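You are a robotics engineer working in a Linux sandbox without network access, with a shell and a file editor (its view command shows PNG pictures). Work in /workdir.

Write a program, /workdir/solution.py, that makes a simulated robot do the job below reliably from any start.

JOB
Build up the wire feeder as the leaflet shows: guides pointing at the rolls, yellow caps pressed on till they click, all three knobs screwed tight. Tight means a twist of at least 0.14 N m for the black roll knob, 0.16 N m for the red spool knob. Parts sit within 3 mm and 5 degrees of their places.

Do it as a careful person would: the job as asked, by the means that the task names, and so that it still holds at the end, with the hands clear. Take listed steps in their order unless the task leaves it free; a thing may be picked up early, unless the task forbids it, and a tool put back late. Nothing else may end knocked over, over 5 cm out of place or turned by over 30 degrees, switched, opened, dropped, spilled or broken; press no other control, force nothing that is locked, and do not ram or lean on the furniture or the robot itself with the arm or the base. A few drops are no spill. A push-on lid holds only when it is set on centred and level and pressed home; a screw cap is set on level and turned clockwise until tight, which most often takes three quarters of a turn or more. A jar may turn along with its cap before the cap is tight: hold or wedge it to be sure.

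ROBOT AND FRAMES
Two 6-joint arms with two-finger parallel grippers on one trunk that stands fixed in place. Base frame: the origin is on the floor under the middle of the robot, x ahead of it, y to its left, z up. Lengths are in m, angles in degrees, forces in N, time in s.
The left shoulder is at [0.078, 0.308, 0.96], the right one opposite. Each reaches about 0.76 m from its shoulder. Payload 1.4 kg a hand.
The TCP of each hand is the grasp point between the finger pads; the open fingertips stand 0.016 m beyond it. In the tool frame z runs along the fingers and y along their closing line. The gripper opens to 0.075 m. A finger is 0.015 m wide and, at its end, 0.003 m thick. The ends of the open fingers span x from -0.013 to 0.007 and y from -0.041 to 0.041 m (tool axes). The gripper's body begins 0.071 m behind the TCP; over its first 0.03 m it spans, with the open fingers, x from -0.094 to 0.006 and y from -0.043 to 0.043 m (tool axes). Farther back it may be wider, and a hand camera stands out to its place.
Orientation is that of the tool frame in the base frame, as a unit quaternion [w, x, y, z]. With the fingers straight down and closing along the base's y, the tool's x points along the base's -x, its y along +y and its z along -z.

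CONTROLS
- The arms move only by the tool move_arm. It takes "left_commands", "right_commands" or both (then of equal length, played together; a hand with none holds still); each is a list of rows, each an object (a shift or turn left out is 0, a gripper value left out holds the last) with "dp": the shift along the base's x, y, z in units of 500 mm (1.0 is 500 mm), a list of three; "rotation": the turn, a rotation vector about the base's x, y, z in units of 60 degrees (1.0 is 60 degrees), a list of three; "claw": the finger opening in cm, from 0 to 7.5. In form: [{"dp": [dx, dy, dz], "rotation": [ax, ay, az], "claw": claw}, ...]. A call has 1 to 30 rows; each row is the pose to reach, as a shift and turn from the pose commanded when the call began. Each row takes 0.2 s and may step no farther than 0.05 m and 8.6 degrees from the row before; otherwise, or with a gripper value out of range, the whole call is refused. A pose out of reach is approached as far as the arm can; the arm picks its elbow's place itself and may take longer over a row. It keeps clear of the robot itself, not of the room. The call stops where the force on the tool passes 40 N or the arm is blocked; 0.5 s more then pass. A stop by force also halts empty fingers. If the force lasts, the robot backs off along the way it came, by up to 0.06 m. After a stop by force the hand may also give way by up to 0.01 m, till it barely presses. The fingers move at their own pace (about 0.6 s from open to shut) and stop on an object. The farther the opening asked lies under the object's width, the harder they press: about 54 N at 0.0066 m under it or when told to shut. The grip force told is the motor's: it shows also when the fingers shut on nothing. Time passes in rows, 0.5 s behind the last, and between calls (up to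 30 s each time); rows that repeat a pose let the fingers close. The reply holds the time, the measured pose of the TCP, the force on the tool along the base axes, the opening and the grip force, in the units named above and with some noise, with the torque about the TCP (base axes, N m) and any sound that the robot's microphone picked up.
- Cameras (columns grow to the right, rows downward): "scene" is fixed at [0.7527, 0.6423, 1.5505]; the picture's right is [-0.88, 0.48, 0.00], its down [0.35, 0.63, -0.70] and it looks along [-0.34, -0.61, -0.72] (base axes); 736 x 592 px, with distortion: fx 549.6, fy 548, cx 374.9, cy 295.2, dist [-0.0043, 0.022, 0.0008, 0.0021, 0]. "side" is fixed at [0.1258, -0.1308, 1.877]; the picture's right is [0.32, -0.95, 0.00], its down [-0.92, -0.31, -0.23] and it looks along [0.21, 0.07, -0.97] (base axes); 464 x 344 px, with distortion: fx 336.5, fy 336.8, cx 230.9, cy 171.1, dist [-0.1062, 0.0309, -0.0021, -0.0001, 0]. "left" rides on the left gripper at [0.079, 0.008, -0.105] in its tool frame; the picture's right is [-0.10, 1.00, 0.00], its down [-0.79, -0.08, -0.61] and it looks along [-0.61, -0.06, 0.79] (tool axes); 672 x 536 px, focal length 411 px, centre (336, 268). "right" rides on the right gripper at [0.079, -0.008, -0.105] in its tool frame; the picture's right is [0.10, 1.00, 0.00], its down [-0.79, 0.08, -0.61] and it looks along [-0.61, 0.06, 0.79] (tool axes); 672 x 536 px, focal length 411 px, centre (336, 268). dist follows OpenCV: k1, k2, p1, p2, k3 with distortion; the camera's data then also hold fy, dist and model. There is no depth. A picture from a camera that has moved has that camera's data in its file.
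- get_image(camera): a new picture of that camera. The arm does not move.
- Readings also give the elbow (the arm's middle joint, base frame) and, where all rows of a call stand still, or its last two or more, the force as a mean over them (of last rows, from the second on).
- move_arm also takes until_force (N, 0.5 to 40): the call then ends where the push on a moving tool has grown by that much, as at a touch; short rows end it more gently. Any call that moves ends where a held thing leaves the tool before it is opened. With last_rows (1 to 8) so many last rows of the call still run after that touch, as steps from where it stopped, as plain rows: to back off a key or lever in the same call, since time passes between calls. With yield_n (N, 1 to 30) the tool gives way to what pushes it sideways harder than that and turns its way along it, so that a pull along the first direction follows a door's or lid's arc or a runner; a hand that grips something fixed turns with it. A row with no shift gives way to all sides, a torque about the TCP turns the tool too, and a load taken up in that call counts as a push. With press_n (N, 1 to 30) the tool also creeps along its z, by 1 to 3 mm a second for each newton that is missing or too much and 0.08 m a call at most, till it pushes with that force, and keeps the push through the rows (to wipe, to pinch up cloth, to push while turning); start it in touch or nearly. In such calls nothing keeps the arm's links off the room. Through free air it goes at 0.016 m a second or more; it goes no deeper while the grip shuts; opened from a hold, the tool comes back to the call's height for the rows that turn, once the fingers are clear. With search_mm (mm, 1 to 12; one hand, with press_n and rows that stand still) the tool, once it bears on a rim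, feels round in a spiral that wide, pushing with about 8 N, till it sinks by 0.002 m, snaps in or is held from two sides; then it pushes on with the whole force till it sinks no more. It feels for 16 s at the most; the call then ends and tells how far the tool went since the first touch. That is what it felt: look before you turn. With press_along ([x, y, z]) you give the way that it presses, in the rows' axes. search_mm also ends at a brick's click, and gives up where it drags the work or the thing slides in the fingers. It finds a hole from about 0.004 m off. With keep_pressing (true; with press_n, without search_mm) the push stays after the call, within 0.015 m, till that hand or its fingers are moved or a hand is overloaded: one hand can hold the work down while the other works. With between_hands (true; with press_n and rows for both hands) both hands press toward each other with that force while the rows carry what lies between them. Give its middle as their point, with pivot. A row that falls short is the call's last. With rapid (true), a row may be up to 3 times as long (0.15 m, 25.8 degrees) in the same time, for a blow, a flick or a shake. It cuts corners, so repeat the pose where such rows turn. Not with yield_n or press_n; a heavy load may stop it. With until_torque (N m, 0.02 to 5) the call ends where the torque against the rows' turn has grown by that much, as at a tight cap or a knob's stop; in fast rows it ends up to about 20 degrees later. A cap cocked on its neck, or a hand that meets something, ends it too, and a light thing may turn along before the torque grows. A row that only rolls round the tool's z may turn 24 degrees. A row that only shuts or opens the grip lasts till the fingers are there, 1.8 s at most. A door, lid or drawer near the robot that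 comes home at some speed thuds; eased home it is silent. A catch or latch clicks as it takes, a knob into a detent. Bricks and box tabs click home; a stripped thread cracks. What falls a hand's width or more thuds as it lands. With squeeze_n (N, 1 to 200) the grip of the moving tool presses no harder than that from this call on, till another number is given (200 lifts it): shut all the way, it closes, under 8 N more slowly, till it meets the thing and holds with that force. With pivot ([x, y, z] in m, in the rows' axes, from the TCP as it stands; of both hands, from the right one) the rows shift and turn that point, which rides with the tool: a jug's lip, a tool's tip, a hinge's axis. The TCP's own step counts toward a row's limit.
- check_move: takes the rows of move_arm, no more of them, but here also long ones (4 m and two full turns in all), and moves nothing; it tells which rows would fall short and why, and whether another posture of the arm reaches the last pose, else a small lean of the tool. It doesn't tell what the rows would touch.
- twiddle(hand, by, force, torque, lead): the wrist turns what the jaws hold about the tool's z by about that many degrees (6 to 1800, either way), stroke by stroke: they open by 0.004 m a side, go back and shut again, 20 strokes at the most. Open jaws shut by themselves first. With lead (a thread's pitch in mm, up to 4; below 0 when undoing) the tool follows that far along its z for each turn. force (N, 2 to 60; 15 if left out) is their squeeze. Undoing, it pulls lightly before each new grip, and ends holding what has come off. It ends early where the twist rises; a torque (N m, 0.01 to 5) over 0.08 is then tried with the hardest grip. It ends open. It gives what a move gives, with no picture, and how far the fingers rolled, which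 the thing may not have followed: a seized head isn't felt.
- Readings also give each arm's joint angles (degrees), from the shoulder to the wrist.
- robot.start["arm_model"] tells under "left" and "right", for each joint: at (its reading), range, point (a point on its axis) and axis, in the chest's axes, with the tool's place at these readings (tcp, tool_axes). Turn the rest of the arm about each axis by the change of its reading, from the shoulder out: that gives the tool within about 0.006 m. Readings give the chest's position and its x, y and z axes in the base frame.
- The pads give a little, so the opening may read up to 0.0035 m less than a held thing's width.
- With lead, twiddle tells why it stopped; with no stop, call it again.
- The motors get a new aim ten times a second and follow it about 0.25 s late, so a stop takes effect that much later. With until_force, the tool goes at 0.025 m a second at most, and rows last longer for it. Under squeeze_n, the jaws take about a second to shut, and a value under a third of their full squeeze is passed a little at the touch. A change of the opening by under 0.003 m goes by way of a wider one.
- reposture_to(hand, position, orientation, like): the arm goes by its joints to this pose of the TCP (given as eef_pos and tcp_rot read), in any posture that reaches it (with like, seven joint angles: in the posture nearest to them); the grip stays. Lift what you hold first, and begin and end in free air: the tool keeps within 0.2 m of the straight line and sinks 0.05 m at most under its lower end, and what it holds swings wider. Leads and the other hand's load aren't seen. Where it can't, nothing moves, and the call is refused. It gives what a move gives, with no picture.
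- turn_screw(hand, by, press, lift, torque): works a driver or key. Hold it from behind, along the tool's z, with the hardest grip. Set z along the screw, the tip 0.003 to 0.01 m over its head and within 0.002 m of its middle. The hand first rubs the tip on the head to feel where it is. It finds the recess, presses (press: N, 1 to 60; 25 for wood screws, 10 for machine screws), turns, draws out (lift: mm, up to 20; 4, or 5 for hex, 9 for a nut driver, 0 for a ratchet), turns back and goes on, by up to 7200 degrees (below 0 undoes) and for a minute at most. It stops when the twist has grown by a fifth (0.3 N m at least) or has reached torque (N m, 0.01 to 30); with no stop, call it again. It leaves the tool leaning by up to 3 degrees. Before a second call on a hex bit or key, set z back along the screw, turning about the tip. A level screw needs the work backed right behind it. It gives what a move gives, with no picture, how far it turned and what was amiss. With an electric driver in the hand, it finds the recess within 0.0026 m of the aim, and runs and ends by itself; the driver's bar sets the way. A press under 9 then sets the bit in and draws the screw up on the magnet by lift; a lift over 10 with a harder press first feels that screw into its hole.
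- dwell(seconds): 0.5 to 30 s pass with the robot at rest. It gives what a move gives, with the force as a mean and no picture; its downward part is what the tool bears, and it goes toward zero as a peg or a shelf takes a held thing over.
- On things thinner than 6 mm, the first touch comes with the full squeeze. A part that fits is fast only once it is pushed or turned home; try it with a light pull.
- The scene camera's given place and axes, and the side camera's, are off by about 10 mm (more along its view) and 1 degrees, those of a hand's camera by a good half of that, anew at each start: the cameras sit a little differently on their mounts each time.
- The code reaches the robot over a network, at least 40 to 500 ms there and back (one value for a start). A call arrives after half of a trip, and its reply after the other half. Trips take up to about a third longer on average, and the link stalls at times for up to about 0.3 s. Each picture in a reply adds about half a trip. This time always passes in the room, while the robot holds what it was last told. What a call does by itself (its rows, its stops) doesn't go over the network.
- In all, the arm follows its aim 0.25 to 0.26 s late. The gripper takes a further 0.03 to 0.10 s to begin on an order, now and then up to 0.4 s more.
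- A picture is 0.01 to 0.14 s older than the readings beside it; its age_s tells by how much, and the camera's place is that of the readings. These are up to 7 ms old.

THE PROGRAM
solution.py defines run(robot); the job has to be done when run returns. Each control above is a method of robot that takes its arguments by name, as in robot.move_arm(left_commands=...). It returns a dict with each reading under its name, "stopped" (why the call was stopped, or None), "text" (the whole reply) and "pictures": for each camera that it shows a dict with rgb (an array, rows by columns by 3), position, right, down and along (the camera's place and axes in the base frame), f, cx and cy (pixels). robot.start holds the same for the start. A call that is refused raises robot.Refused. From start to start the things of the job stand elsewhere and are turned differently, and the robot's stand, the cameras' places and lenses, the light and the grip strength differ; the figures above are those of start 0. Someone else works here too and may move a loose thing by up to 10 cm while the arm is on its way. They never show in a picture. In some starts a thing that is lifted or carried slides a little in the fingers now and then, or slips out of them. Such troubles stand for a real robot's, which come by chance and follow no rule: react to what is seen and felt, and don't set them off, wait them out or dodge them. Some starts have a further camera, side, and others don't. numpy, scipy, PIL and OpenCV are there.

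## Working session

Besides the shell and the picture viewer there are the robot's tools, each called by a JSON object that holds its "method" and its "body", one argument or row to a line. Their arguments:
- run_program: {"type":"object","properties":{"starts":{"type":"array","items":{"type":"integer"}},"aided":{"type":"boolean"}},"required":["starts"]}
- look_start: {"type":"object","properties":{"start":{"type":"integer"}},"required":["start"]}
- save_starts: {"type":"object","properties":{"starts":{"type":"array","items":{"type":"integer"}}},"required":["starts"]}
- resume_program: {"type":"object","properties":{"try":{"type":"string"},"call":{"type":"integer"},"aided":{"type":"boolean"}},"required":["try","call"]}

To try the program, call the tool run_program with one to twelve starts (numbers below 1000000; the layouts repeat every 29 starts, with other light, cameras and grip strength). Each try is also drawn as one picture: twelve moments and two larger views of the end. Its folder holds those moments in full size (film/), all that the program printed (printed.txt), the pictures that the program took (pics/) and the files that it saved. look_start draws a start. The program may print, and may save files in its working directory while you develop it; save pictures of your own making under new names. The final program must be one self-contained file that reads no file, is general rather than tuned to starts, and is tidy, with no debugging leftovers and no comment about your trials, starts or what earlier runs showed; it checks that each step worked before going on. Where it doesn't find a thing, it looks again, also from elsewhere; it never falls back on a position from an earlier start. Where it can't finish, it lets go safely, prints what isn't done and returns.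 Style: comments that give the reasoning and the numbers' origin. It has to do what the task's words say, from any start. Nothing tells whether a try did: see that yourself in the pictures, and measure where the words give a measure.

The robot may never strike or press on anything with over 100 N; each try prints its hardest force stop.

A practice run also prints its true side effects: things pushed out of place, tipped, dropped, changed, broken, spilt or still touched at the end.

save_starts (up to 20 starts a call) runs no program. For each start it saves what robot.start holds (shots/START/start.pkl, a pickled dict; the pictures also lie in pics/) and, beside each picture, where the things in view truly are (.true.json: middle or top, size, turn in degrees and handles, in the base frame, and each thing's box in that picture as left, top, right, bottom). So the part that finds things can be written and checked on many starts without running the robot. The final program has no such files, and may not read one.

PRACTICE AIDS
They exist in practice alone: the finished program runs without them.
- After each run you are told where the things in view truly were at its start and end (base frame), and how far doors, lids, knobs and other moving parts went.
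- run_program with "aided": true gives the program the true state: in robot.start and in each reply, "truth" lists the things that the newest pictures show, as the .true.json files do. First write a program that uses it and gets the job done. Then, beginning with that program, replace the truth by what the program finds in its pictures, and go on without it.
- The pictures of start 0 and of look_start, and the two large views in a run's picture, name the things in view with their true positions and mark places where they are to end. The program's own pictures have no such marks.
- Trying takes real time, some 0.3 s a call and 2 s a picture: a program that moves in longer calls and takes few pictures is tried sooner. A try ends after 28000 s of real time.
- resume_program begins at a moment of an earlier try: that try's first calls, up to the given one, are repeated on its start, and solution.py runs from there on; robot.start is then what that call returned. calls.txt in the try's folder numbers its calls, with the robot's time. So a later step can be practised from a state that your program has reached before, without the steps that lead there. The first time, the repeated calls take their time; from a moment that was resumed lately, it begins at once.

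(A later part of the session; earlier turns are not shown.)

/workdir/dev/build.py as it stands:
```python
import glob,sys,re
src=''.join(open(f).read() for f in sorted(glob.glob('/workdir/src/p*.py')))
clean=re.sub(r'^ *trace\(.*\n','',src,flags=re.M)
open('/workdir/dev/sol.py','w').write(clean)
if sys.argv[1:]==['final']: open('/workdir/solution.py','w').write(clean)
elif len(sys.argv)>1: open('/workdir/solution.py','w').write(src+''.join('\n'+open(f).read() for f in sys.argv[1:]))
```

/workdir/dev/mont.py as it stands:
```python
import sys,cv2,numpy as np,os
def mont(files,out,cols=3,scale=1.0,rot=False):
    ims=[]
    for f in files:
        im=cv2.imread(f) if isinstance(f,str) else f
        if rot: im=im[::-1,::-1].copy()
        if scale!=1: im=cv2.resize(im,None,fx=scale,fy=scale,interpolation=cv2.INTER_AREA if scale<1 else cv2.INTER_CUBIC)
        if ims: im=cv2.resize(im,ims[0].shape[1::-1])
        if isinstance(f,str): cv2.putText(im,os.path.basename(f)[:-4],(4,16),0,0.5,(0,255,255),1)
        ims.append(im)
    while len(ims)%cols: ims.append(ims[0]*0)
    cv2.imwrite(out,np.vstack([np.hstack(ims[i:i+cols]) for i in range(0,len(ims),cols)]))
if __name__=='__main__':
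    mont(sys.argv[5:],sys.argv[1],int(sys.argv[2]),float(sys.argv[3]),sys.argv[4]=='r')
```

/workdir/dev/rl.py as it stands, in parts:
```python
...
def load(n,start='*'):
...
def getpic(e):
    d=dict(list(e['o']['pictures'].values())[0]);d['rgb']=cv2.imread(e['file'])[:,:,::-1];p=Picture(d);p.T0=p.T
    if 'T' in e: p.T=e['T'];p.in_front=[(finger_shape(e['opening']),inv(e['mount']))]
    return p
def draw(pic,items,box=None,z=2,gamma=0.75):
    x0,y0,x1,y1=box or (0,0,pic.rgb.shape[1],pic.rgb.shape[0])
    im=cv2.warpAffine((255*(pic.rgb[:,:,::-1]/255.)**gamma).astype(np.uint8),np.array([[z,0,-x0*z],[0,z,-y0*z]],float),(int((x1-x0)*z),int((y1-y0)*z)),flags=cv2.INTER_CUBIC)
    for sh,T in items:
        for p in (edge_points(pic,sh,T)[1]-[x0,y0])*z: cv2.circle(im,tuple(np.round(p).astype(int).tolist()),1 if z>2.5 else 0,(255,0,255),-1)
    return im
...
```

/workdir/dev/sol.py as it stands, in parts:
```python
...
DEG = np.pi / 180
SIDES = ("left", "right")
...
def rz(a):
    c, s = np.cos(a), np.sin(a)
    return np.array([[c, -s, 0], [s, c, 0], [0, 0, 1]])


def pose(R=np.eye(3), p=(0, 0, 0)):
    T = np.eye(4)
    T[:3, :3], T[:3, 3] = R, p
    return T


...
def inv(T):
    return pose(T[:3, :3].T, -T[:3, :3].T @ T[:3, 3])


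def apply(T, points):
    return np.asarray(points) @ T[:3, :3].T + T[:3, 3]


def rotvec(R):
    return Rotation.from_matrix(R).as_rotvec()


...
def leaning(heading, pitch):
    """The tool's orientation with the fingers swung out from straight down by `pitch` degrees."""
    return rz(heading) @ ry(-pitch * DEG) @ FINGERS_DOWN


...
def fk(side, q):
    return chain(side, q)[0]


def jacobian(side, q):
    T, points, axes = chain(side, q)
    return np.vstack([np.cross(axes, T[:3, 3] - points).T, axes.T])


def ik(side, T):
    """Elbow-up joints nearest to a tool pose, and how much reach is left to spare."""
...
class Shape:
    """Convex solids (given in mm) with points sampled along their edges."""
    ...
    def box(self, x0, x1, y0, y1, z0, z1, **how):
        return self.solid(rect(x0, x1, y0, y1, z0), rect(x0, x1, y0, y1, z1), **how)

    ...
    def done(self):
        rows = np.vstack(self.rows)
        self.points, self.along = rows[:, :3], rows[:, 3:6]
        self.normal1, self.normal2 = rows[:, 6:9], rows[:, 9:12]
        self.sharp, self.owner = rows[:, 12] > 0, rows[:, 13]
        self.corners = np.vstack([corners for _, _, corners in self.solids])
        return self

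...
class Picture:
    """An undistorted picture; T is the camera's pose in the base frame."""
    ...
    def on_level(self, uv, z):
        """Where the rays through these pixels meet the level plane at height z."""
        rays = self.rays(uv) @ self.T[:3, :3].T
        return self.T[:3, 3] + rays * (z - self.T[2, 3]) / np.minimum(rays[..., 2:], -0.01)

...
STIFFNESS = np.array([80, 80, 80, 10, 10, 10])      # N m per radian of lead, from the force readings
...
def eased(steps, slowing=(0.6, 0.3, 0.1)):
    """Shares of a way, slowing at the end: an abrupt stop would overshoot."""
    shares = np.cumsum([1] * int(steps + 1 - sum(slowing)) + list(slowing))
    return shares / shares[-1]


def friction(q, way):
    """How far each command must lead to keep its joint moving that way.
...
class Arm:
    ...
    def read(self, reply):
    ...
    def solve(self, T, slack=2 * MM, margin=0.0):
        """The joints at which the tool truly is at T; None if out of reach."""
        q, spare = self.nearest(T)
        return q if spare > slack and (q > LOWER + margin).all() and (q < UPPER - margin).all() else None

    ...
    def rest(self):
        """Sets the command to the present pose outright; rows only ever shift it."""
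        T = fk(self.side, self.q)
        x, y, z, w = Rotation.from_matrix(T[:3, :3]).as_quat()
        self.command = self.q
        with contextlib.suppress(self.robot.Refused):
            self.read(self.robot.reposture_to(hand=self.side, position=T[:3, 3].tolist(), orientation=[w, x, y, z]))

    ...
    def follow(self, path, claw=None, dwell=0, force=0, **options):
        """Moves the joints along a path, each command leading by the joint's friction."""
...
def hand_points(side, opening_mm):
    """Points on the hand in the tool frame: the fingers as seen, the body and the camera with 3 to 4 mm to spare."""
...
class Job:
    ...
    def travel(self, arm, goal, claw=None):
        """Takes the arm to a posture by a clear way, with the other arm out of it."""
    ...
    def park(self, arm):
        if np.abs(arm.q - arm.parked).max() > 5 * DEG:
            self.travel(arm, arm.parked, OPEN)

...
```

View /workdir/runs/017_start10/film.png

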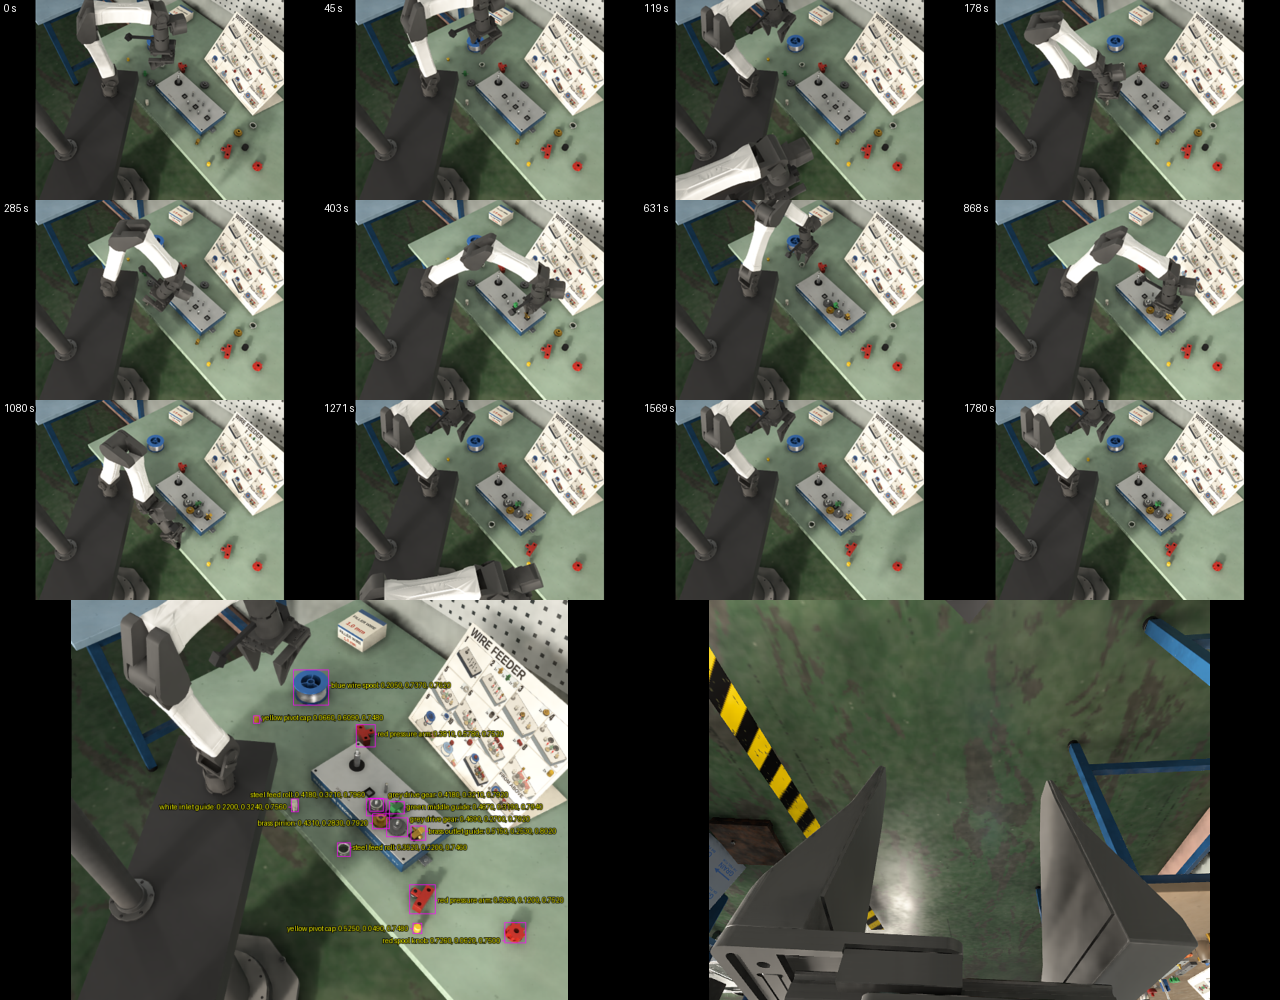

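```bash
cd /workdir/dev; cat > sync.py <<'E'
from rl import *
import sys
def series(n,st):
    L,P=load(n,st);cmd={};out=[]
    for i,e in enumerate(L):
        if e['kind']=='move_arm' and L[i+1].get('tag')=='sent':
            s=L[i+1];side=s['side'];o=e['o'];sp=99;rate=0
            if side in cmd:
                T0=fk(side,cmd[side]);r=[ik(side,pose(Rotation.from_rotvec(np.array(r['rotation'])*60*DEG).as_matrix()@T0[:3,:3],T0[:3,3]+np.array(r['dp'])*.5)) for r in e['kw'][side+'_commands']]
                sp=min(x[1] for x in r)*1e3;j4=max(x[0][3] for x in r)/DEG;last=r[-1][1]*1e3
                J=jacobian(side,s['q']);est=-J.T@np.r_[o[side+'_wrist_force'],o[side+'_torque']]/STIFFNESS
                d=s['cmd']-s['q']-est;out.append((e['n'],side,sp,last,j4,d/DEG,J@d*U))
        if e.get('tag')=='sent': cmd[e['side']]=e['cmd']
    return out
if __name__=='__main__':
  for st in sys.argv[2:]:
    out=series(int(sys.argv[1]),st)
    for side in SIDES:
        o=[x for x in out if x[1]==side];D=np.array([x[6] for x in o])
        print(st,side,len(o),'median by fifth',[np.median(c[:,:3],0).round().astype(int).tolist() for c in np.array_split(D,5)],'mad',np.median(abs(np.diff(D,axis=0)),0).round(1),'min spare',round(min(x[2] for x in o),1),'last',round(min(x[3] for x in o),1))
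E
python sync.py 17 2 4 6 9 10 11 14 15 17 20 22 27; cat > t.py <<'E'
from sync import *
for x in series(17,10):
    if 279<=x[0]<=297: print(x[0],*np.round(x[2:5],1),x[5].round(1),x[6].round(1))
E
python t.py
```

```text
2 left 178 median by fifth [[-2, -1, 1], [-1, 2, -2], [-8, 3, -7], [-36, 18, -16], [-31, 17, -18]] mad [26.2 16.1 21.4  4.   7.1  0.9] min spare 0.8 last 1.2
2 right 227 median by fifth [[1, 0, -3], [2, 0, -1], [-19, 0, -4], [-22, -8, -11], [6, 2, -4]] mad [35.5 15.9 21.4  4.3  9.4  0.7] min spare 0.8 last 1.0
4 left 115 median by fifth [[-2, 0, -5], [-3, 1, -2], [-7, 1, -6], [-8, 3, -5], [0, -3, 3]] mad [18.6  9.  15.9  2.3  5.   0.7] min spare 1.4 last 1.4
4 right 343 median by fifth [[0, 0, -2], [-1, -1, -3], [-6, -2, -6], [-6, -3, -4], [-2, -1, -2]] mad [25.  11.3 15.7  3.4  6.6  0.7] min spare 0.9 last 1.5
6 left 207 median by fifth [[1, 0, -1], [1, -1, 0], [-3, 2, -2], [0, -1, -1], [-1, 2, 0]] mad [15.2  8.3  9.4  2.3  3.6  0.7] min spare 18.8 last 27.7
6 right 58 median by fifth [[4, 7, 1], [2, -5, -2], [3, -2, -3], [-1, -1, 2], [1, -1, 1]] mad [12.5  8.   9.4  2.1  3.   0.7] min spare 28.9 last 33.2
9 left 230 median by fifth [[-2, 2, -2], [-4, 5, -4], [-8, 3, -3], [-7, 4, -1], [-1, 1, 0]] mad [15.4 11.3 10.1  2.9  3.9  0.6] min spare 1.7 last 4.9
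9 right 338 median by fifth [[-1, 0, 0], [-4, -2, -1], [0, 0, -2], [2, 1, 0], [0, 0, 0]] mad [18.7  9.3 10.5  2.3  4.9  0.8] min spare -20.3 last -9.5
10 left 371 median by fifth [[-4, -1, -2], [-17, 0, -13], [-2, 0, -6], [-8, 3, -9], [7, 2, -6]] mad [14.2  5.   6.1  1.2  3.9  0.4] min spare 0.0 last 0.0
10 right 68 median by fifth [[-3, -7, -3], [-1, -2, 1], [-3, -4, 2], [-10, 1, 0], [0, -5, 5]] mad [18.8 13.  11.4  3.9  6.2  0.6] min spare 24.1 last 24.1
11 left 251 median by fifth [[-1, 0, 0], [1, 1, -1], [-8, 5, -3], [-3, 1, -2], [-2, 0, 0]] mad [17.7 13.4 11.9  3.7  4.6  0.9] min spare -31.2 last -19.5
11 right 85 median by fifth [[-1, -5, -4], [-1, 0, -2], [-1, 1, 1], [-4, 4, 3], [-2, 4, 1]] mad [11.2  5.4  8.   1.6  2.9  0.4] min spare 15.0 last 15.0
14 left 363 median by fifth [[2, 0, -1], [-16, 10, -7], [-9, 1, 2], [-7, 2, -5], [-47, 6, -20]] mad [28.5 11.6 21.9  3.1  7.7  0.7] min spare -60.7 last -60.7
14 right 339 median by fifth [[0, 1, -2], [1, 2, 0], [2, 1, -2], [5, 1, 0], [-6, -3, -5]] mad [15.4  7.3 10.3  1.9  4.2  0.6] min spare 1.1 last 1.6
15 left 68 median by fifth [[-6, -2, 1], [0, 0, 1], [-7, 1, -9], [-6, 5, -5], [-3, 7, -5]] mad [12.7 12.8 11.7  3.   3.4  0.6] min spare 12.8 last 12.8
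15 right 296 median by fifth [[1, 0, 0], [-4, -2, -4], [-14, -6, -6], [-4, -2, -1], [-12, -7, -3]] mad [21.2 13.2 12.9  3.5  5.4  1. ] min spare 1.1 last 4.3
17 left 13 median by fifth [[-22, 11, -23], [17, -11, 21], [16, 11, 2], [-31, 1, -16], [-4, -8, -7]] mad [30.5 30.3 27.8  9.3  9.4  0.7] min spare 12.3 last 12.3
17 right 137 median by fifth [[1, 1, -4], [-1, -3, -2], [0, 0, -2], [5, 2, 9], [6, 0, 6]] mad [12.5  6.8 11.4  1.6  3.4  0.6] min spare 1.8 last 10.9
20 left 238 median by fifth [[-3, 1, -3], [-3, 3, -1], [-23, 11, -12], [-4, 3, -2], [2, 2, 2]] mad [24.9 15.8 22.8  3.6  6.9  0.6] min spare 0.5 last 1.3
20 right 278 median by fifth [[2, 0, 1], [-3, -3, -6], [-13, -5, -8], [-1, 1, -2], [-1, -4, -2]] mad [19.9  8.9 10.9  2.5  4.9  0.5] min spare 0.9 last 0.9
22 left 436 median by fifth [[5, -2, 2], [-14, -1, -7], [-7, -2, -4], [-4, -4, -2], [-5, -4, 1]] mad [18.6  7.8 15.5  1.9  5.1  0.7] min spare 1.3 last 1.3
22 right 251 median by fifth [[0, -1, -2], [1, 1, 0], [14, 9, 8], [6, 5, 4], [1, 0, 1]] mad [23.8 13.2 13.8  3.7  6.4  0.9] min spare -66.9 last -58.9
27 left 24 median by fifth [[-15, 8, -17], [3, 2, 3], [3, -2, -2], [3, 2, -5], [4, -3, 5]] mad [17.1 10.1 18.6  2.2  5.2  0.4] min spare 25.4 last 25.4
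27 right 268 median by fifth [[0, 1, -2], [1, 1, -1], [-9, -3, -3], [-15, -7, -4], [-1, -2, -2]] mad [28.  10.2 14.7  2.7  7.1  0.7] min spare -73.5 last -61.8
279 131.0 131.0 -44.7 [-0.3  0.4  0.5  1.8 -0.9  0.1] [-11.8  -5.1  -3.4  -1.    2.7  -0.2]
280 131.2 131.2 -44.8 [0.1 0.6 0.9 2.6 0.1 0.3] [-18.1  -0.1  -5.   -0.1   4.1   0.4]
281 123.0 123.0 -40.6 [ 0.4 -1.2  0.6 -1.1  1.  -0.3] [ 3.3  5.6  4.3  1.1 -1.6  0.2]
283 1.7 8.0 -34.0 [-0.3  0.   3.3 -4.1  0.2 -0.7] [  0.8  -2.1 -13.4   0.6  -1.   -0.6]
285 5.2 5.2 -65.2 [-0.6 -0.8  2.9  1.1 -1.   0.1] [-13.2 -10.  -11.9  -0.9   3.2  -1.2]
286 3.7 3.7 -63.8 [-0.1 -1.4  3.2 -2.   0.2  0.1] [-0.5 -1.2 -1.2  0.1 -0.2  0. ]
287 1.5 1.5 -58.1 [ 0.3 -2.9  6.4 -3.  -0.1 -0.1] [-1.7  3.1 -3.8 -0.   0.5  0.1]
290 0.0 0.0 -55.0 [-0.3 -0.  -0.   0.1 -1.   0.3] [-1.1 -6.8  1.  -0.8  0.1 -0.9]
291 0.0 0.0 -55.2 [ 0.1 -0.  -0.2  0.1 -0.5  0.1] [-0.1 -0.4  2.2 -0.4 -0.2 -0.3]
292 0.1 1.2 -55.5 [ 0.2 -5.5  6.2  0.8 -0.8  0.8] [-11.9  -0.5  17.4  -1.2   1.9   0.1]
293 0.2 94.8 -29.3 [ -0.8 -10.8   0.2  -8.7   1.2  -6.7] [ 58.4 -15.5  54.9  -4.9 -16.3  -7.2]
295 61.9 61.9 -17.4 [ 2.4 -7.3 -4.7  3.1 -5.5 -6.8] [30.4 -3.1 57.2 -8.3 -6.4 -3.1]
297 5.0 28.2 -7.6 [  0.4 -10.6  12.1  -7.7  -0.5  -3.6] [12.   3.8 47.   0.4 -6.1 -3.1]
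```

```bash
cd /workdir/dev; cat > t.py <<'E'
import pickle,glob,re,collections
C=collections.Counter();ex={}
for d in glob.glob('/workdir/runs/01[5-7]_start*'):
    for e in pickle.load(open(d+'/log.pkl','rb')):
        if 'o' in e:
            for l in e['o']['text'].split('\n'):
                k=re.sub(r'[-\d.]+','#',l.split(':')[0])[:60];C[k]+=1;ex.setdefault(k,[]).append((d[-11:],e['n'],l[:230]))
for k,v in C.items():
    if v<3000: print(v,k,ex[k][0])
L=pickle.load(open('/workdir/runs/017_start10/log.pkl','rb'))
for e in L:
    if e.get('n') in(283,293) : print({k:v for k,v in e['o'].items() if not k.startswith(('right','text','chest'))})
E
python t.py
```

```text
2311 left_mean force ('015_start11', 2, 'left_mean force: [2.78, 1.39, 2.3]')
2311 right_mean force ('015_start11', 2, 'right_mean force: [0.32, 0.17, 0.06]')
1663 taken ('015_start11', 5, 'taken')
8 left hand out of reach, approached as far as the arm can ('017_start10', 67, "left hand out of reach, approached as far as the arm can: row 13 (row 13: the arm would meet the robot's body; short by 0.002 m and 5.0 degrees)")
9 heard ('017_start10', 435, 'heard: thud')
41 stopped in row # (right hand) ('017_start15', 485, 'stopped in row 24 (right hand): the held thing left the tool; the commanded pose is now the measured one')
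386 stops so far ('016_start14', 30, 'stops so far: 1')
14 stopped in row # (left hand) ('/017_start9', 675, 'stopped in row 9 (left hand): the torque grew by the amount asked; the commanded pose is now the measured one')
2 stopped (right hand) ('/017_start4', 319, 'stopped (right hand): the held thing left the tool; the commanded pose is now the measured one')
{'stopped': None, 't': 690.5, 'left_eef_pos': [0.7245, 0.265, 0.7738], 'left_tcp_rot': [0.406, 0.272, 0.864, -0.122], 'left_wrist_force': [1.0, 0.7, 1.4], 'left_torque': [-0.02, 0.11, 0.08], 'left_gripper_width': 0.0455, 'left_gripper_force': 0.0, 'left_joint angles': [-2.0, 81.2, 0.0, 30.1, 24.7, 63.1, -25.8], 'left_elbow': [0.3409, 0.3099, 1.0002], "left joints allow a turn about the tool's z of": [90.0, -10.0], 'pictures': {}}
{'stopped': None, 't': 708.2, 'left_eef_pos': [0.4247, 0.2579, 0.8245], 'left_tcp_rot': [-0.081, 0.32, 0.929, 0.167], 'left_wrist_force': [6.3, -1.8, -1.7], 'left_mean force': [6.08, -1.32, -1.27], 'left_torque': [-0.04, 0.08, -0.08], 'left_gripper_width': 0.0745, 'left_gripper_force': 0.1, 'left_joint angles': [17.4, 45.3, 0.0, 82.9, 60.9, 109.4, -19.1], 'left_elbow': [0.258, 0.2381, 1.1459], "left joints allow a turn about the tool's z of": [100.0, -140.0], 'pictures': {}}
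```

```bash
cd /workdir/dev; grep -n "rest()" src_v1/*.py; cat > sync.py <<'E'
from rl import *
import sys
def series(n,st,side):
    L,P=load(n,st);last=None;out=[];rests=[]
    for i,e in enumerate(L):
        if e['kind']=='reposture_to' and e['kw']['hand']==side: rests.append(e['n'])
        if e['kind']=='move_arm' and L[i+1].get('tag')=='sent' and L[i+1]['side']==side and last is not None:
            s=L[i+1];dq=s['q']-last['q'];Ji=np.linalg.inv(jacobian(side,s['q']))
            if len(e['kw'][side+'_commands'])>9 and e['o'][side+'_gripper_force']<5 or len(e['kw'][side+'_commands'])>14 and len(e['kw'])==1:
              for j in range(6):
                if abs(dq[j])>2*DEG and abs(s['cmd']-s['q'])[j]<4*DEG and s['q'][2]>-60*DEG: out.append((e['n'],j,np.sign(dq[j]),(s['cmd']-s['q'])[j],Ji[j],friction(s['q'],dq)[j]))
        if e.get('tag')=='sent' and e['side']==side: last=e
    return out,rests
for st in sys.argv[2:]:
  for side in SIDES:
    out,rests=series(int(sys.argv[1]),st,side)
    if len(out)<240: continue
    print(st,side,'rests',rests[:14])
    for c in np.array_split(np.arange(len(out)),len(out)//120):
        o=[out[i] for i in c];A=np.array([np.r_[x[4]/U,np.eye(6)[x[1]]*x[5]] for x in o])/DEG;b=np.array([x[3] for x in o])/DEG;w=np.ones(len(b))
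        for _ in range(5):
            x=np.linalg.solve((A.T*w)@A+1e-3*np.eye(12),(A.T*w)@b);w=1/(1+((A@x-b)/.5)**2)
        print('   ',o[0][0],o[-1][0],x[:6].round(1),x[6:].round(1))
E
python sync.py 17 10 22 14 2
```

```text
src_v1/p5_arm.py:183:                self.rest()
src_v1/p7_job.py:373:            arm.rest()
10 left rests [1, 68, 72, 80, 84, 112, 289, 300]
    6 105 [ 0.4  0.3  0.2  0.1 -0.1 -0. ] [1.2 0.8 0.9 1.1 1.3 1. ]
    105 283 [-3.2 -0.7 -5.3 -0.   0.1 -0.2] [1.  1.  0.3 0.6 0.7 0.8]
    283 441 [ 1.9  1.2 -5.8  0.2 -0.2  0.1] [1.  0.9 0.6 0.9 1.1 1. ]
    441 545 [ 1.8  0.9 -4.6  0.2 -0.   0.2] [1.1 0.8 0.5 1.1 1.2 1.1]
    547 665 [ 2.5  1.  -4.6  0.2 -0.1  0.2] [1.  0.8 0.5 1.  1.3 1. ]
22 left rests [1]
    6 292 [-0.1 -1.2 -0.1 -0.3  0.  -0.1] [1.  0.9 0.8 0.8 0.9 0.6]
    292 769 [-4.6 -4.2 -4.  -0.4  1.1 -0.3] [ 0.6  0.8 -0.1  1.2  0.   0.8]
    769 897 [-3.7 -2.  -1.7 -0.7  0.6  0.2] [0.9 1.  0.9 0.9 1.3 0.8]
22 right rests [3, 98, 521, 539, 559, 572]
    31 413 [ 0.2 -0.1 -1.   0.  -0.   0. ] [1.1 0.9 0.9 1.1 1.  0.8]
    413 740 [ 1.  -1.3  1.1 -0.4 -0.5  0. ] [1.  0.8 0.9 0.9 0.1 0.9]
14 left rests [1]
    6 252 [ 0.1  0.1 -0.4  0.  -0.   0. ] [0.7 0.9 0.8 0.9 1.2 0.8]
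    256 688 [-1.2  0.1  1.5  0.1  0.   0.4] [0.7 0.9 0.7 1.  0.9 0.6]
    688 866 [-2.  -0.7  0.5  0.4  0.3  1.8] [ 0.4 -0.2  0.7  0.9  0.4 -0.6]
14 right rests [3, 353, 372, 397, 405, 422, 443, 509]
    31 391 [ 0.2 -0.5 -0.2 -0.  -0.1 -0. ] [0.9 0.9 0.7 0.8 0.9 0.9]
    415 751 [ 0.2 -0.8 -0.9 -0.1 -0.2  0.1] [0.9 0.7 0.4 0.8 0.9 1. ]
2 right rests [3, 456]
    31 350 [ 0.4 -0.5  0.2  0.1 -0.2  0. ] [1.1 0.9 0.8 0.8 1.  0.8]
    350 505 [ 0.3  1.   2.4  0.1 -0.2  0.1] [1.4 0.8 0.8 0.7 1.  1. ]
```

```bash
cd /workdir/dev; cat e4.py | head -30; cat > t.py <<'E'
from rl import *
from mont import mont
BEAM=Shape(8).box(-100,140,-380,380,865,893).done()
ims=[]
for st,cam in((0,'scene'),(0,'side'),(10,'scene'),(3,'scene')):
    s=pickle.load(open(f'/workdir/shots/{st}/start.pkl','rb'));p=Picture(s['pictures'][cam]);ims.append(cv2.resize(draw(p,[(BEAM,inv(p.T))],z=3),(920,740),interpolation=cv2.INTER_AREA))
mont(ims,'/workdir/v/p.png',2)
E
python t.py
```

```text
def begin(self,sides):
    for arm in self.arms:
        arm.find_mount(Picture(self.robot.start["pictures"][arm.side]));arm.rest();self.park(arm)
    self.find_feeder();self.workers=[]
    for arm in self.arms:
        if arm.side in sides and self.calibrate(arm): self.workers.append(arm);self.survey(arm)
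TIP=np.array([5,0,16.4])*MM
def drag(self,arm,part,off,pitch,roll,way,sink):
    b=arm.bearing(part.T[:3,3]);R=rz(b)@ry(-pitch*DEG)@FINGERS_DOWN@rz(roll*DEG)
    p=apply(part.T,(0,0,part.kind.height))+rz(b)@(off*MM,0,0)
    T=pose(R,p-R@TIP)
    self.travel(arm,arm.towards(shift(z=25*MM)@T),0)
    new=[n for n in self.take_stock(arm.look()) if n.kind is part.kind and norm(n.middle-part.middle)<.02]
    t0=_true(part.kind,part.middle)
    if new: T=shift(*(new[0].T-part.T)[:3,3])@T;part=new[0]
    self.settle(arm,shift(z=15*MM)@T,2.5*MM)
    arm.go(shift(z=-sink*MM)@T,4*MM);d0=(arm.tool-T)[:3,3]/MM;F0=np.array(arm.reply[arm.side+'_wrist_force'])
    w=rz(b)@np.r_[way,0]*MM;G_=shift(*w)@T
    arm.follow([arm.towards(shift(*(w*s-(0,0,sink*MM)))@T) for s in eased(norm(w)/(6*MM))],dwell=1)
    d1=(arm.tool-G_)[:3,3]/MM;F1=np.array(arm.reply[arm.side+'_wrist_force'])
    arm.go(shift(z=30*MM)@arm.tool)
    self.take_stock(arm.look());t1=_true(part.kind,part.middle+w/2)
    print(part.kind.name,'off',off,'pitch',pitch,'roll',roll,'sink',sink,'way',way,'moved',_f(rz(-b)@(np.array(t1['centre'])-t0['centre'])*1e3),'yaw',t1['yaw']-t0['yaw'],'tilt',t1['tilt'],'seen',len(new),'d',_f(rz(-b)@d0),_f(rz(-b)@d1),'F',_f(F0),_f(F1),file=G['out'],flush=True)
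def work(self):
    kn=[t for t in self.robot.start['truth'] if t['name']=='red spool knob'][0]['centre'];L,R_=self.arms
    def part(kind,arm,far=True): return max((p for p in self.bench.loose if p.kind is kind and norm((p.middle-BASE[arm.side])[:2])<.75),key=lambda p:norm((p.middle-BASE[arm.side])[:2])*(1 if far else -1))
    if abs(kn[0]-.684)<.003:   # start 9: touch
        begin(self,['left']);arm=L;b=22*DEG
        for roll,pitch in [(0,30),(0,45),(0,52),(0,60),(0,70),(0,82),(45,70),(90,82),(90,72),(90,62),(112,80),(-45,70),(-90,72)]:
            R=rz(b)@ry(-pitch*DEG)@FINGERS_DOWN@rz(roll*DEG);low=(hand_points(0)@R[2]).min()
```

View /workdir/v/p.png

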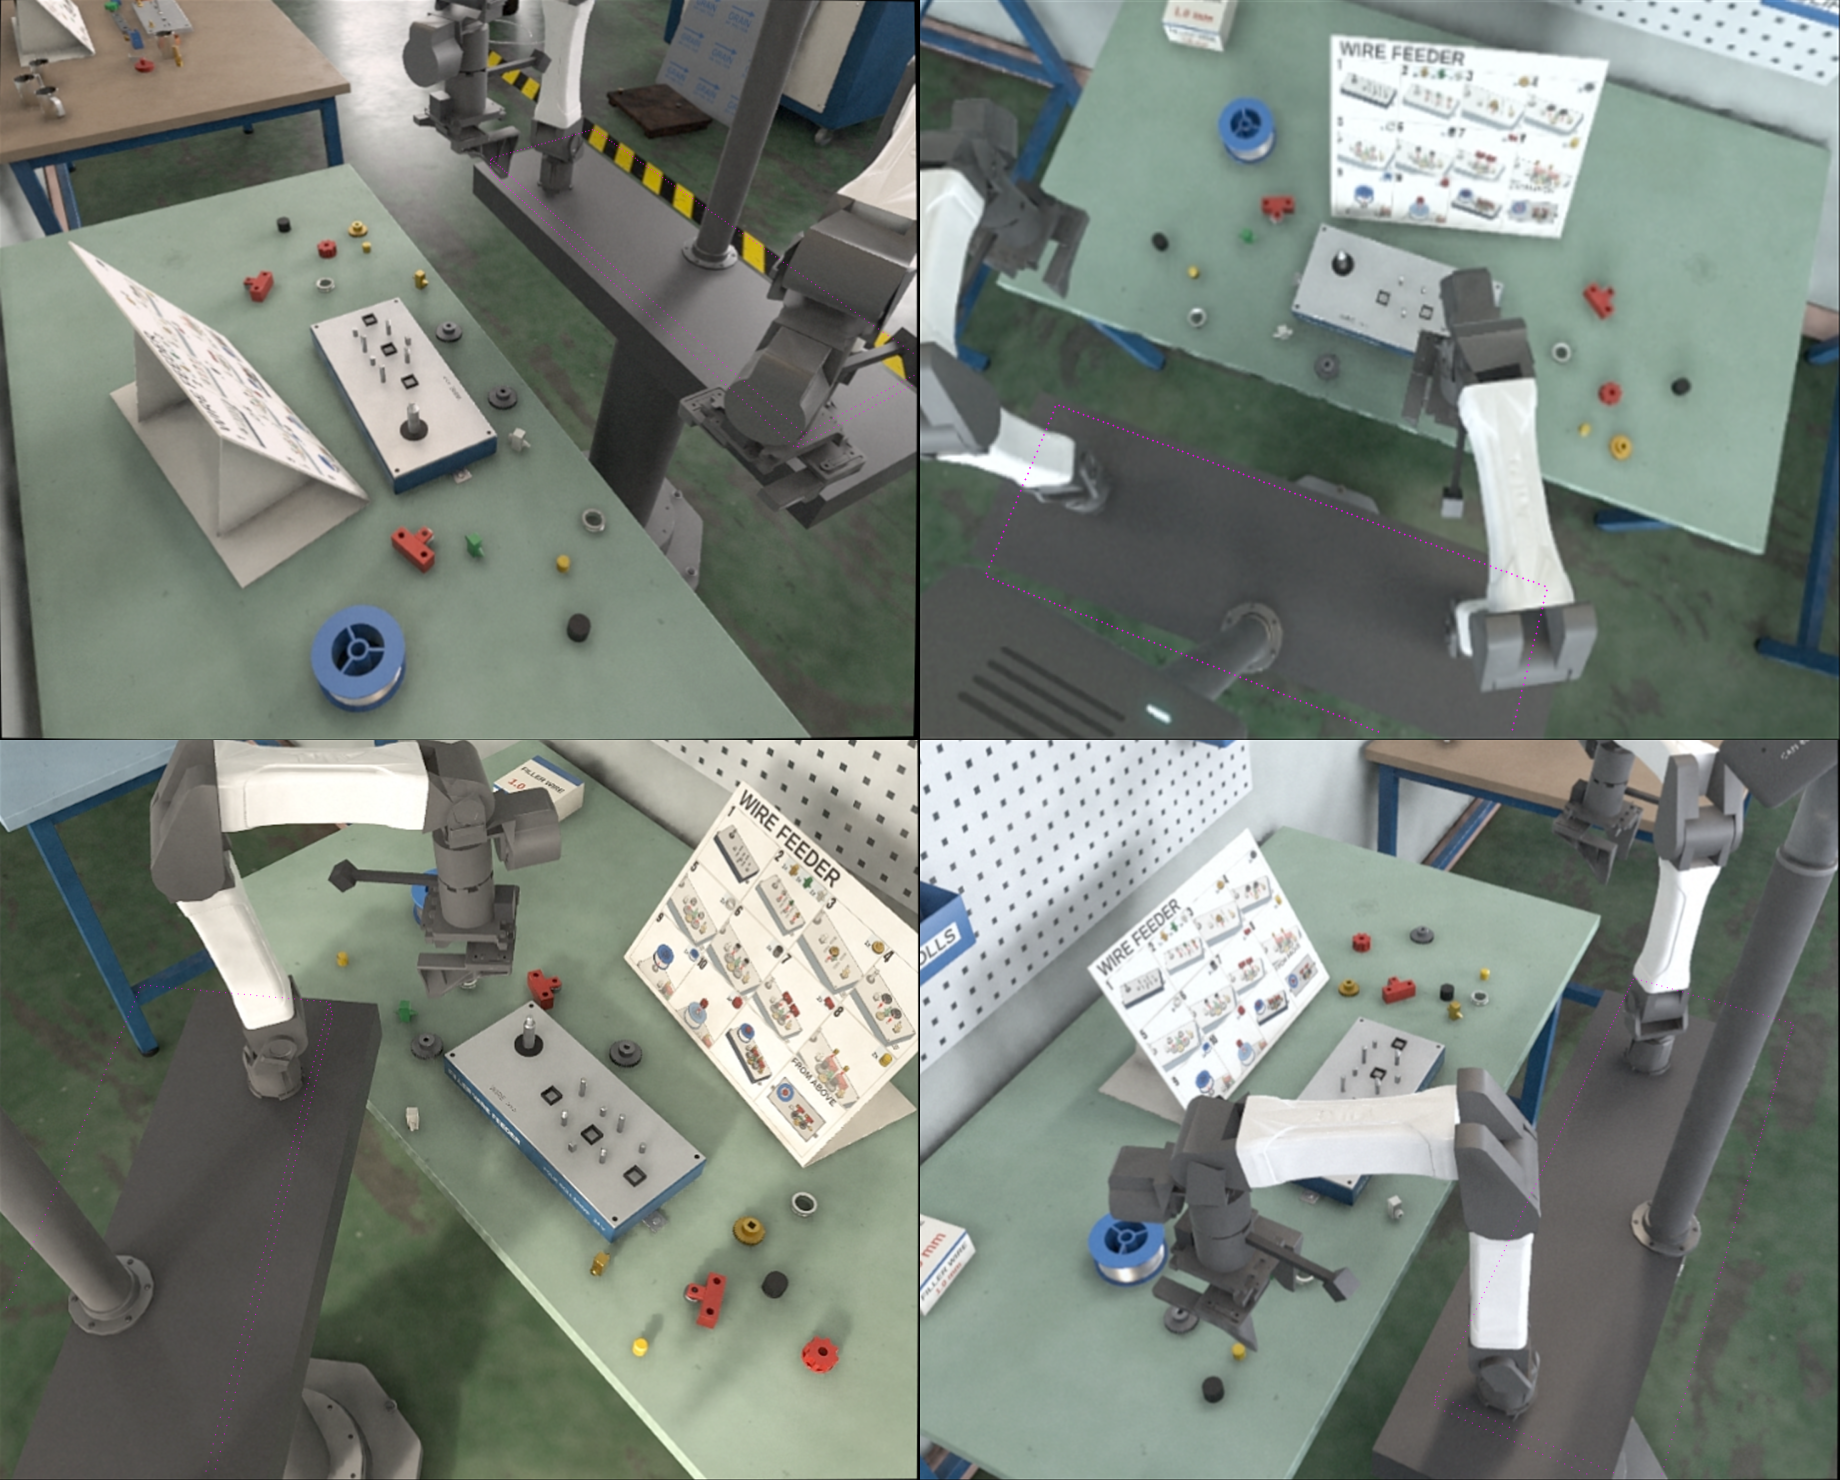

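```bash
cd /workdir/dev; cat > t.py <<'E'
from rl import *
for st,cam,pts in((0,'scene',[(473,172),(473,192),(680,378),(807,505),(807,528)]),(0,'side',[(1045-920,390),(1578-920,592),(1350-920,500)]),(10,'scene',[(378,265),(381,298),(200,250),(290,660),(300,690),(30,680)]),(3,'scene',[(455,705),(460,735),(685,255),(795,282),(705,740)])):
    s=pickle.load(open(f'/workdir/shots/{st}/start.pkl','rb'));p=Picture(s['pictures'][cam]);print(st,cam,(p.on_level(np.array(pts)*p.size/(920,740),.893)[:,:2]*1e3).round().tolist(),p.T[:3,3])
L,P=load(17,10)
for k,uv in((25,[(5,192),(660,212)]),(39,[(5,252),(660,250)])):
    p=getpic(P[k]);print(p.T[:3,3]*1e3,[(p.on_level(np.array(uv),z)[:,0]*1e3).round() for z in(.893,.86,.83)])
E
python t.py
cat > e5.py <<'E'
def out(*a): print(*map(_f,a),file=G['out'],flush=True)
def row(T,T0): return dict(dp=((T-T0)[:3,3]/.5).tolist(),rotation=(rotvec(T[:3,:3]@T0[:3,:3].T)/(60*DEG)).tolist())
def rep(arm,q,like=True):
    T=fk(arm.side,q);x,y,z,w=Rotation.from_matrix(T[:3,:3]).as_quat();arm.command=q
    try: arm.read(arm.robot.reposture_to(hand=arm.side,position=T[:3,3].tolist(),orientation=[w,x,y,z],**(dict(like=arm.reply[arm.side+'_joint angles']) if like else {})))
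    except arm.robot.Refused: pass
def work(self):
    kn=[t for t in self.robot.start['truth'] if t['name']=='red spool knob'][0]['centre'];arm,R_=self.arms
    for a in self.arms: a.rest();self.park(a)
    if abs(kn[0]-.726)<.003 or abs(kn[0]-.471)<.003:   # body probes
        self.travel(arm,np.array([0,20,20,-40,0,0])*DEG);arm.rest();T0=fk('left',arm.command)
        for head,pitch,z in[(0,0,.78),(0,0,.82),(0,20,.78),(60,0,.78),(100,0,.78),(100,0,.84),(100,0,.9),(0,0,.95)]:
            lo,hi=.1,.35
            for _ in range(7):
                x=(lo+hi)/2;o=self.robot.check_move(left_commands=[row(pose(leaning(head*DEG,pitch),(xx,.3,z)),T0) for xx in(.36,x)]);bad='body' in o['text'] or 'short' in o['text'] and 'no row' not in o['text'].lower()
                if bad: lo=x;t=o['text']
                else: hi=x;g=o['text']
            T=pose(leaning(head*DEG,pitch),(hi,.3,z));P=apply(T,hand_points('left',75));P=P[(P[:,2]<.9)&(P[:,2]>.82)]
            out(head,pitch,z,'x',hi*1e3,'minx',P[P[:,0].argmin()]*1e3 if len(P) else 0,ik('left',T)[0]/DEG,t[-150:])
        out(g[-200:]);return
    A=np.array([50,45,-35,-40,10,20])*DEG;B=A-np.array([5,6,-6,6,6,6])*DEG
    def probe():
        r=[]
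        for b in(B,2*A-B):
            arm.follow(np.linspace(arm.q,b,5)[1:]);arm.follow([b+(A-b)*s for s in eased(5)],dwell=2);r.append(arm.q)
        T,T0=fk('left',np.mean(r,0)),fk('left',A);R=rz(-A[0]);return np.r_[R@(T-T0)[:3,3],R@rotvec(T[:3,:3]@T0[:3,:3].T)]*U
    arm.follow(np.linspace(arm.q,A,12));rep(arm,A);out('base',probe())
    mode=0 if abs(kn[0]-.684)<.003 else 1
    for q3 in(-50,-58,-62,-65,-68,-71,-74):
        S=np.array([50,45+(-35-q3)*.5,q3,-40+(-35-q3)*.5,10,20])*DEG;rep(arm,A)
        arm.follow([A+(S-A)*s for s in eased(9)],dwell=1);l0=(arm.command-arm.q)/DEG
        for k in range(6):
            if mode: rep(arm,arm.command)
            else: arm.follow([S+np.array([0,1.,0,-1,1,3])*DEG*s*(-1)**k for s in(0,.5,1)],dwell=1)
        l1=(arm.command-arm.q)/DEG;arm.follow(np.linspace(arm.q,A,9));out(mode,q3,ik('left',fk('left',S))[1]*1e3,l0,l1,probe())
Job.work=work
E
python build.py harness.py e5.py
```

```text
0 scene [[193.0, -352.0], [227.0, -292.0], [209.0, 235.0], [216.0, 454.0], [239.0, 474.0]] [0.75 0.64 1.55]
0 side [[153.0, 404.0], [148.0, -423.0], [157.0, -79.0]] [ 0.13 -0.13  1.88]
10 scene [[200.0, 382.0], [213.0, 332.0], [-24.0, 380.0], [201.0, -105.0], [216.0, -131.0], [-35.0, -151.0]] [ 0.4  -0.34  1.76]
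3 scene [[174.0, 458.0], [156.0, 484.0], [168.0, -322.0], [4.0, -334.0], [-69.0, 382.0]] [-0.02  0.84  1.87]
[136.8  326.56 906.23] [array([144., 144.]), array([162., 162.]), array([178., 179.])]
[127.2  326.41 901.97] [array([135., 135.]), array([163., 163.]), array([188., 188.])]
```

{"method": "run_program", "body": {
  "starts": [10,0,9,11],
  "aided": true
}}

```text
start 10: the program ran to its end; ended at 25 s after 62 calls; force stops 0; side effects: none; picture: runs/018_start10/film.png
truly, at the start (base frame, m): white inlet guide middle [0.22, 0.324, 0.756], turned -84.0 degrees; green middle guide middle [0.18, 0.51, 0.756], turned -179.0 degrees; brass outlet guide middle [0.476, 0.144, 0.756], turned -124.0 degrees; brass pinion middle [0.655, 0.213, 0.75], turned 53.0 degrees; grey drive gear middle [0.218, 0.458, 0.75], turned 77.0 degrees; steel feed roll middle [0.261, 0.588, 0.746], turned 25.0 degrees; red pressure arm middle [0.381, 0.578, 0.752], turned 114.0 degrees; grey drive gear middle [0.498, 0.475, 0.75], turned -153.0 degrees; steel feed roll middle [0.724, 0.256, 0.746], turned -122.0 degrees; red pressure arm middle [0.595, 0.115, 0.752], turned -103.0 degrees; blue wire spool middle [0.205, 0.737, 0.762], turned -155.0 degrees; black roll knob middle [0.098, 0.462, 0.751], turned 17.0 degrees; yellow pivot cap middle [0.066, 0.609, 0.748], turned -132.0 degrees; black roll knob middle [0.681, 0.141, 0.751], turned 29.0 degrees; yellow pivot cap middle [0.525, 0.049, 0.748], turned -86.0 degrees; red spool knob middle [0.726, 0.062, 0.75], turned -115.0 degrees
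truly, at the end (base frame, m): white inlet guide middle [0.22, 0.324, 0.756], turned -84.0 degrees; green middle guide middle [0.18, 0.51, 0.756], turned -179.0 degrees; brass outlet guide middle [0.476, 0.144, 0.756], turned -124.0 degrees; brass pinion middle [0.655, 0.213, 0.75], turned 53.0 degrees; grey drive gear middle [0.218, 0.458, 0.75], turned 77.0 degrees; steel feed roll middle [0.261, 0.588, 0.746], turned 25.0 degrees; red pressure arm middle [0.381, 0.578, 0.752], turned 114.0 degrees; grey drive gear middle [0.498, 0.475, 0.75], turned -153.0 degrees; steel feed roll middle [0.724, 0.256, 0.746], turned -122.0 degrees; red pressure arm middle [0.595, 0.115, 0.752], turned -103.0 degrees; blue wire spool middle [0.205, 0.737, 0.762], turned -155.0 degrees; black roll knob middle [0.098, 0.462, 0.751], turned 17.0 degrees; yellow pivot cap middle [0.066, 0.609, 0.748], turned -132.0 degrees; black roll knob middle [0.681, 0.141, 0.751], turned 29.0 degrees; yellow pivot cap middle [0.525, 0.049, 0.748], turned -86.0 degrees; red spool knob middle [0.726, 0.062, 0.75], turned -115.0 degrees
fitted 0 real 28 cpu 1

start 0: the program ran to its end; ended at 23 s after 62 calls; force stops 0; side effects: none; picture: runs/018_start0/film.png
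truly, at the start (base frame, m): white inlet guide middle [0.387, 0.125, 0.756], turned 122.0 degrees; green middle guide middle [0.524, 0.243, 0.756], turned -80.0 degrees; brass outlet guide middle [0.357, -0.275, 0.756], turned 112.0 degrees; brass pinion middle [0.393, -0.484, 0.75], turned 37.0 degrees; grey drive gear middle [0.361, 0.033, 0.75], turned -81.0 degrees; steel feed roll middle [0.366, 0.279, 0.746], turned 143.0 degrees; red pressure arm middle [0.584, 0.207, 0.752], turned -70.0 degrees; grey drive gear middle [0.367, -0.137, 0.75], turned -148.0 degrees; steel feed roll middle [0.51, -0.349, 0.746], turned 107.0 degrees; red pressure arm middle [0.623, -0.396, 0.752], turned 53.0 degrees; blue wire spool middle [0.705, 0.309, 0.762], turned -89.0 degrees; black roll knob middle [0.467, 0.391, 0.751], turned -84.0 degrees; yellow pivot cap middle [0.436, 0.313, 0.748], turned -141.0 degrees; black roll knob middle [0.519, -0.56, 0.751], turned -34.0 degrees; yellow pivot cap middle [0.401, -0.419, 0.748], turned -5.0 degrees; red spool knob middle [0.471, -0.446, 0.75], turned 103.0 degrees
truly, at the end (base frame, m): white inlet guide middle [0.387, 0.125, 0.756], turned 122.0 degrees; green middle guide middle [0.524, 0.243, 0.756], turned -80.0 degrees; brass outlet guide middle [0.357, -0.275, 0.756], turned 112.0 degrees; brass pinion middle [0.393, -0.484, 0.75], turned 37.0 degrees; grey drive gear middle [0.361, 0.033, 0.75], turned -81.0 degrees; steel feed roll middle [0.366, 0.279, 0.746], turned 143.0 degrees; red pressure arm middle [0.584, 0.207, 0.752], turned -70.0 degrees; grey drive gear middle [0.367, -0.137, 0.75], turned -148.0 degrees; steel feed roll middle [0.51, -0.349, 0.746], turned 107.0 degrees; red pressure arm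 middle [0.623, -0.396, 0.752], turned 53.0 degrees; blue wire spool middle [0.705, 0.309, 0.762], turned -89.0 degrees; black roll knob middle [0.467, 0.391, 0.751], turned -84.0 degrees; yellow pivot cap middle [0.436, 0.313, 0.748], turned -141.0 degrees; black roll knob middle [0.519, -0.56, 0.751], turned -34.0 degrees; yellow pivot cap middle [0.401, -0.419, 0.748], turned -5.0 degrees; red spool knob middle [0.471, -0.446, 0.75], turned 103.0 degrees
fitted 0 real 29 cpu 1

start 9: the program ran to its end; ended at 200 s after 101 calls; force stops 0; side effects: none; picture: runs/018_start9/film.png
truly, at the start (base frame, m): white inlet guide middle [0.491, 0.276, 0.756], turned 95.0 degrees; green middle guide middle [0.36, 0.214, 0.756], turned 113.0 degrees; brass outlet guide middle [0.308, -0.153, 0.756], turned 95.0 degrees; brass pinion middle [0.566, -0.457, 0.75], turned -59.0 degrees; grey drive gear middle [0.312, -0.041, 0.75], turned -72.0 degrees; steel feed roll middle [0.442, 0.339, 0.746], turned 142.0 degrees; red pressure arm middle [0.331, 0.11, 0.752], turned -31.0 degrees; grey drive gear middle [0.59, -0.222, 0.75], turned 89.0 degrees; steel feed roll middle [0.397, -0.354, 0.746], turned 83.0 degrees; red pressure arm middle [0.337, -0.278, 0.752], turned -90.0 degrees; blue wire spool middle [0.566, 0.254, 0.762], turned -180.0 degrees; black roll knob middle [0.361, 0.314, 0.751], turned 116.0 degrees; yellow pivot cap middle [0.395, 0.415, 0.748], turned 106.0 degrees; black roll knob middle [0.526, -0.533, 0.751], turned -101.0 degrees; yellow pivot cap middle [0.453, -0.491, 0.748], turned 26.0 degrees; red spool knob middle [0.684, -0.246, 0.75], turned 175.0 degrees
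truly, at the end (base frame, m): white inlet guide middle [0.491, 0.276, 0.756], turned 95.0 degrees; green middle guide middle [0.36, 0.214, 0.756], turned 113.0 degrees; brass outlet guide middle [0.308, -0.153, 0.756], turned 95.0 degrees; brass pinion middle [0.566, -0.457, 0.75], turned -59.0 degrees; grey drive gear middle [0.312, -0.041, 0.75], turned -72.0 degrees; steel feed roll middle [0.442, 0.339, 0.746], turned 142.0 degrees; red pressure arm middle [0.331, 0.11, 0.752], turned -31.0 degrees; grey drive gear middle [0.59, -0.222, 0.75], turned 89.0 degrees; steel feed roll middle [0.397, -0.354, 0.746], turned 83.0 degrees; red pressure arm middle [0.337, -0.278, 0.752], turned -90.0 degrees; blue wire spool middle [0.566, 0.254, 0.762], turned -180.0 degrees; black roll knob middle [0.361, 0.314, 0.751], turned 116.0 degrees; yellow pivot cap middle [0.395, 0.415, 0.748], turned 106.0 degrees; black roll knob middle [0.526, -0.533, 0.751], turned -101.0 degrees; yellow pivot cap middle [0.453, -0.491, 0.748], turned 26.0 degrees; red spool knob middle [0.684, -0.246, 0.75], turned 175.0 degrees
fitted 0 real 173 cpu 1

start 11: the program ran to its end; ended at 183 s after 101 calls; force stops 0; side effects: none; picture: runs/018_start11/film.png
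truly, at the start (base frame, m): white inlet guide middle [0.335, 0.216, 0.756], turned 38.0 degrees; green middle guide middle [0.475, 0.332, 0.756], turned 84.0 degrees; brass outlet guide middle [0.351, -0.146, 0.756], turned 126.0 degrees; brass pinion middle [0.334, -0.034, 0.75], turned 176.0 degrees; grey drive gear middle [0.292, 0.127, 0.75], turned 51.0 degrees; steel feed roll middle [0.425, 0.312, 0.746], turned -73.0 degrees; red pressure arm middle [0.554, 0.304, 0.752], turned 61.0 degrees; grey drive gear middle [0.595, -0.028, 0.75], turned 129.0 degrees; steel feed roll middle [0.386, -0.327, 0.746], turned 48.0 degrees; red pressure arm middle [0.345, -0.236, 0.752], turned 48.0 degrees; blue wire spool middle [0.586, 0.48, 0.762], turned 125.0 degrees; black roll knob middle [0.361, 0.417, 0.751], turned 28.0 degrees; yellow pivot cap middle [0.412, 0.457, 0.748], turned -173.0 degrees; black roll knob middle [0.462, -0.274, 0.751], turned 57.0 degrees; yellow pivot cap middle [0.313, -0.38, 0.748], turned 175.0 degrees; red spool knob middle [0.552, -0.309, 0.75], turned -164.0 degrees
truly, at the end (base frame, m): white inlet guide middle [0.335, 0.216, 0.756], turned 38.0 degrees; green middle guide middle [0.475, 0.332, 0.756], turned 84.0 degrees; brass outlet guide middle [0.351, -0.146, 0.756], turned 126.0 degrees; brass pinion middle [0.334, -0.034, 0.75], turned 176.0 degrees; grey drive gear middle [0.292, 0.127, 0.75], turned 51.0 degrees; steel feed roll middle [0.425, 0.312, 0.746], turned -73.0 degrees; red pressure arm middle [0.554, 0.304, 0.752], turned 61.0 degrees; grey drive gear middle [0.595, -0.028, 0.75], turned 129.0 degrees; steel feed roll middle [0.386, -0.327, 0.746], turned 48.0 degrees; red pressure arm middle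 [0.345, -0.236, 0.752], turned 48.0 degrees; blue wire spool middle [0.586, 0.48, 0.762], turned 125.0 degrees; black roll knob middle [0.361, 0.417, 0.751], turned 28.0 degrees; yellow pivot cap middle [0.412, 0.457, 0.748], turned -173.0 degrees; black roll knob middle [0.462, -0.274, 0.751], turned 57.0 degrees; yellow pivot cap middle [0.313, -0.38, 0.748], turned 175.0 degrees; red spool knob middle [0.552, -0.309, 0.75], turned -164.0 degrees
fitted 0 real 156 cpu 1
```

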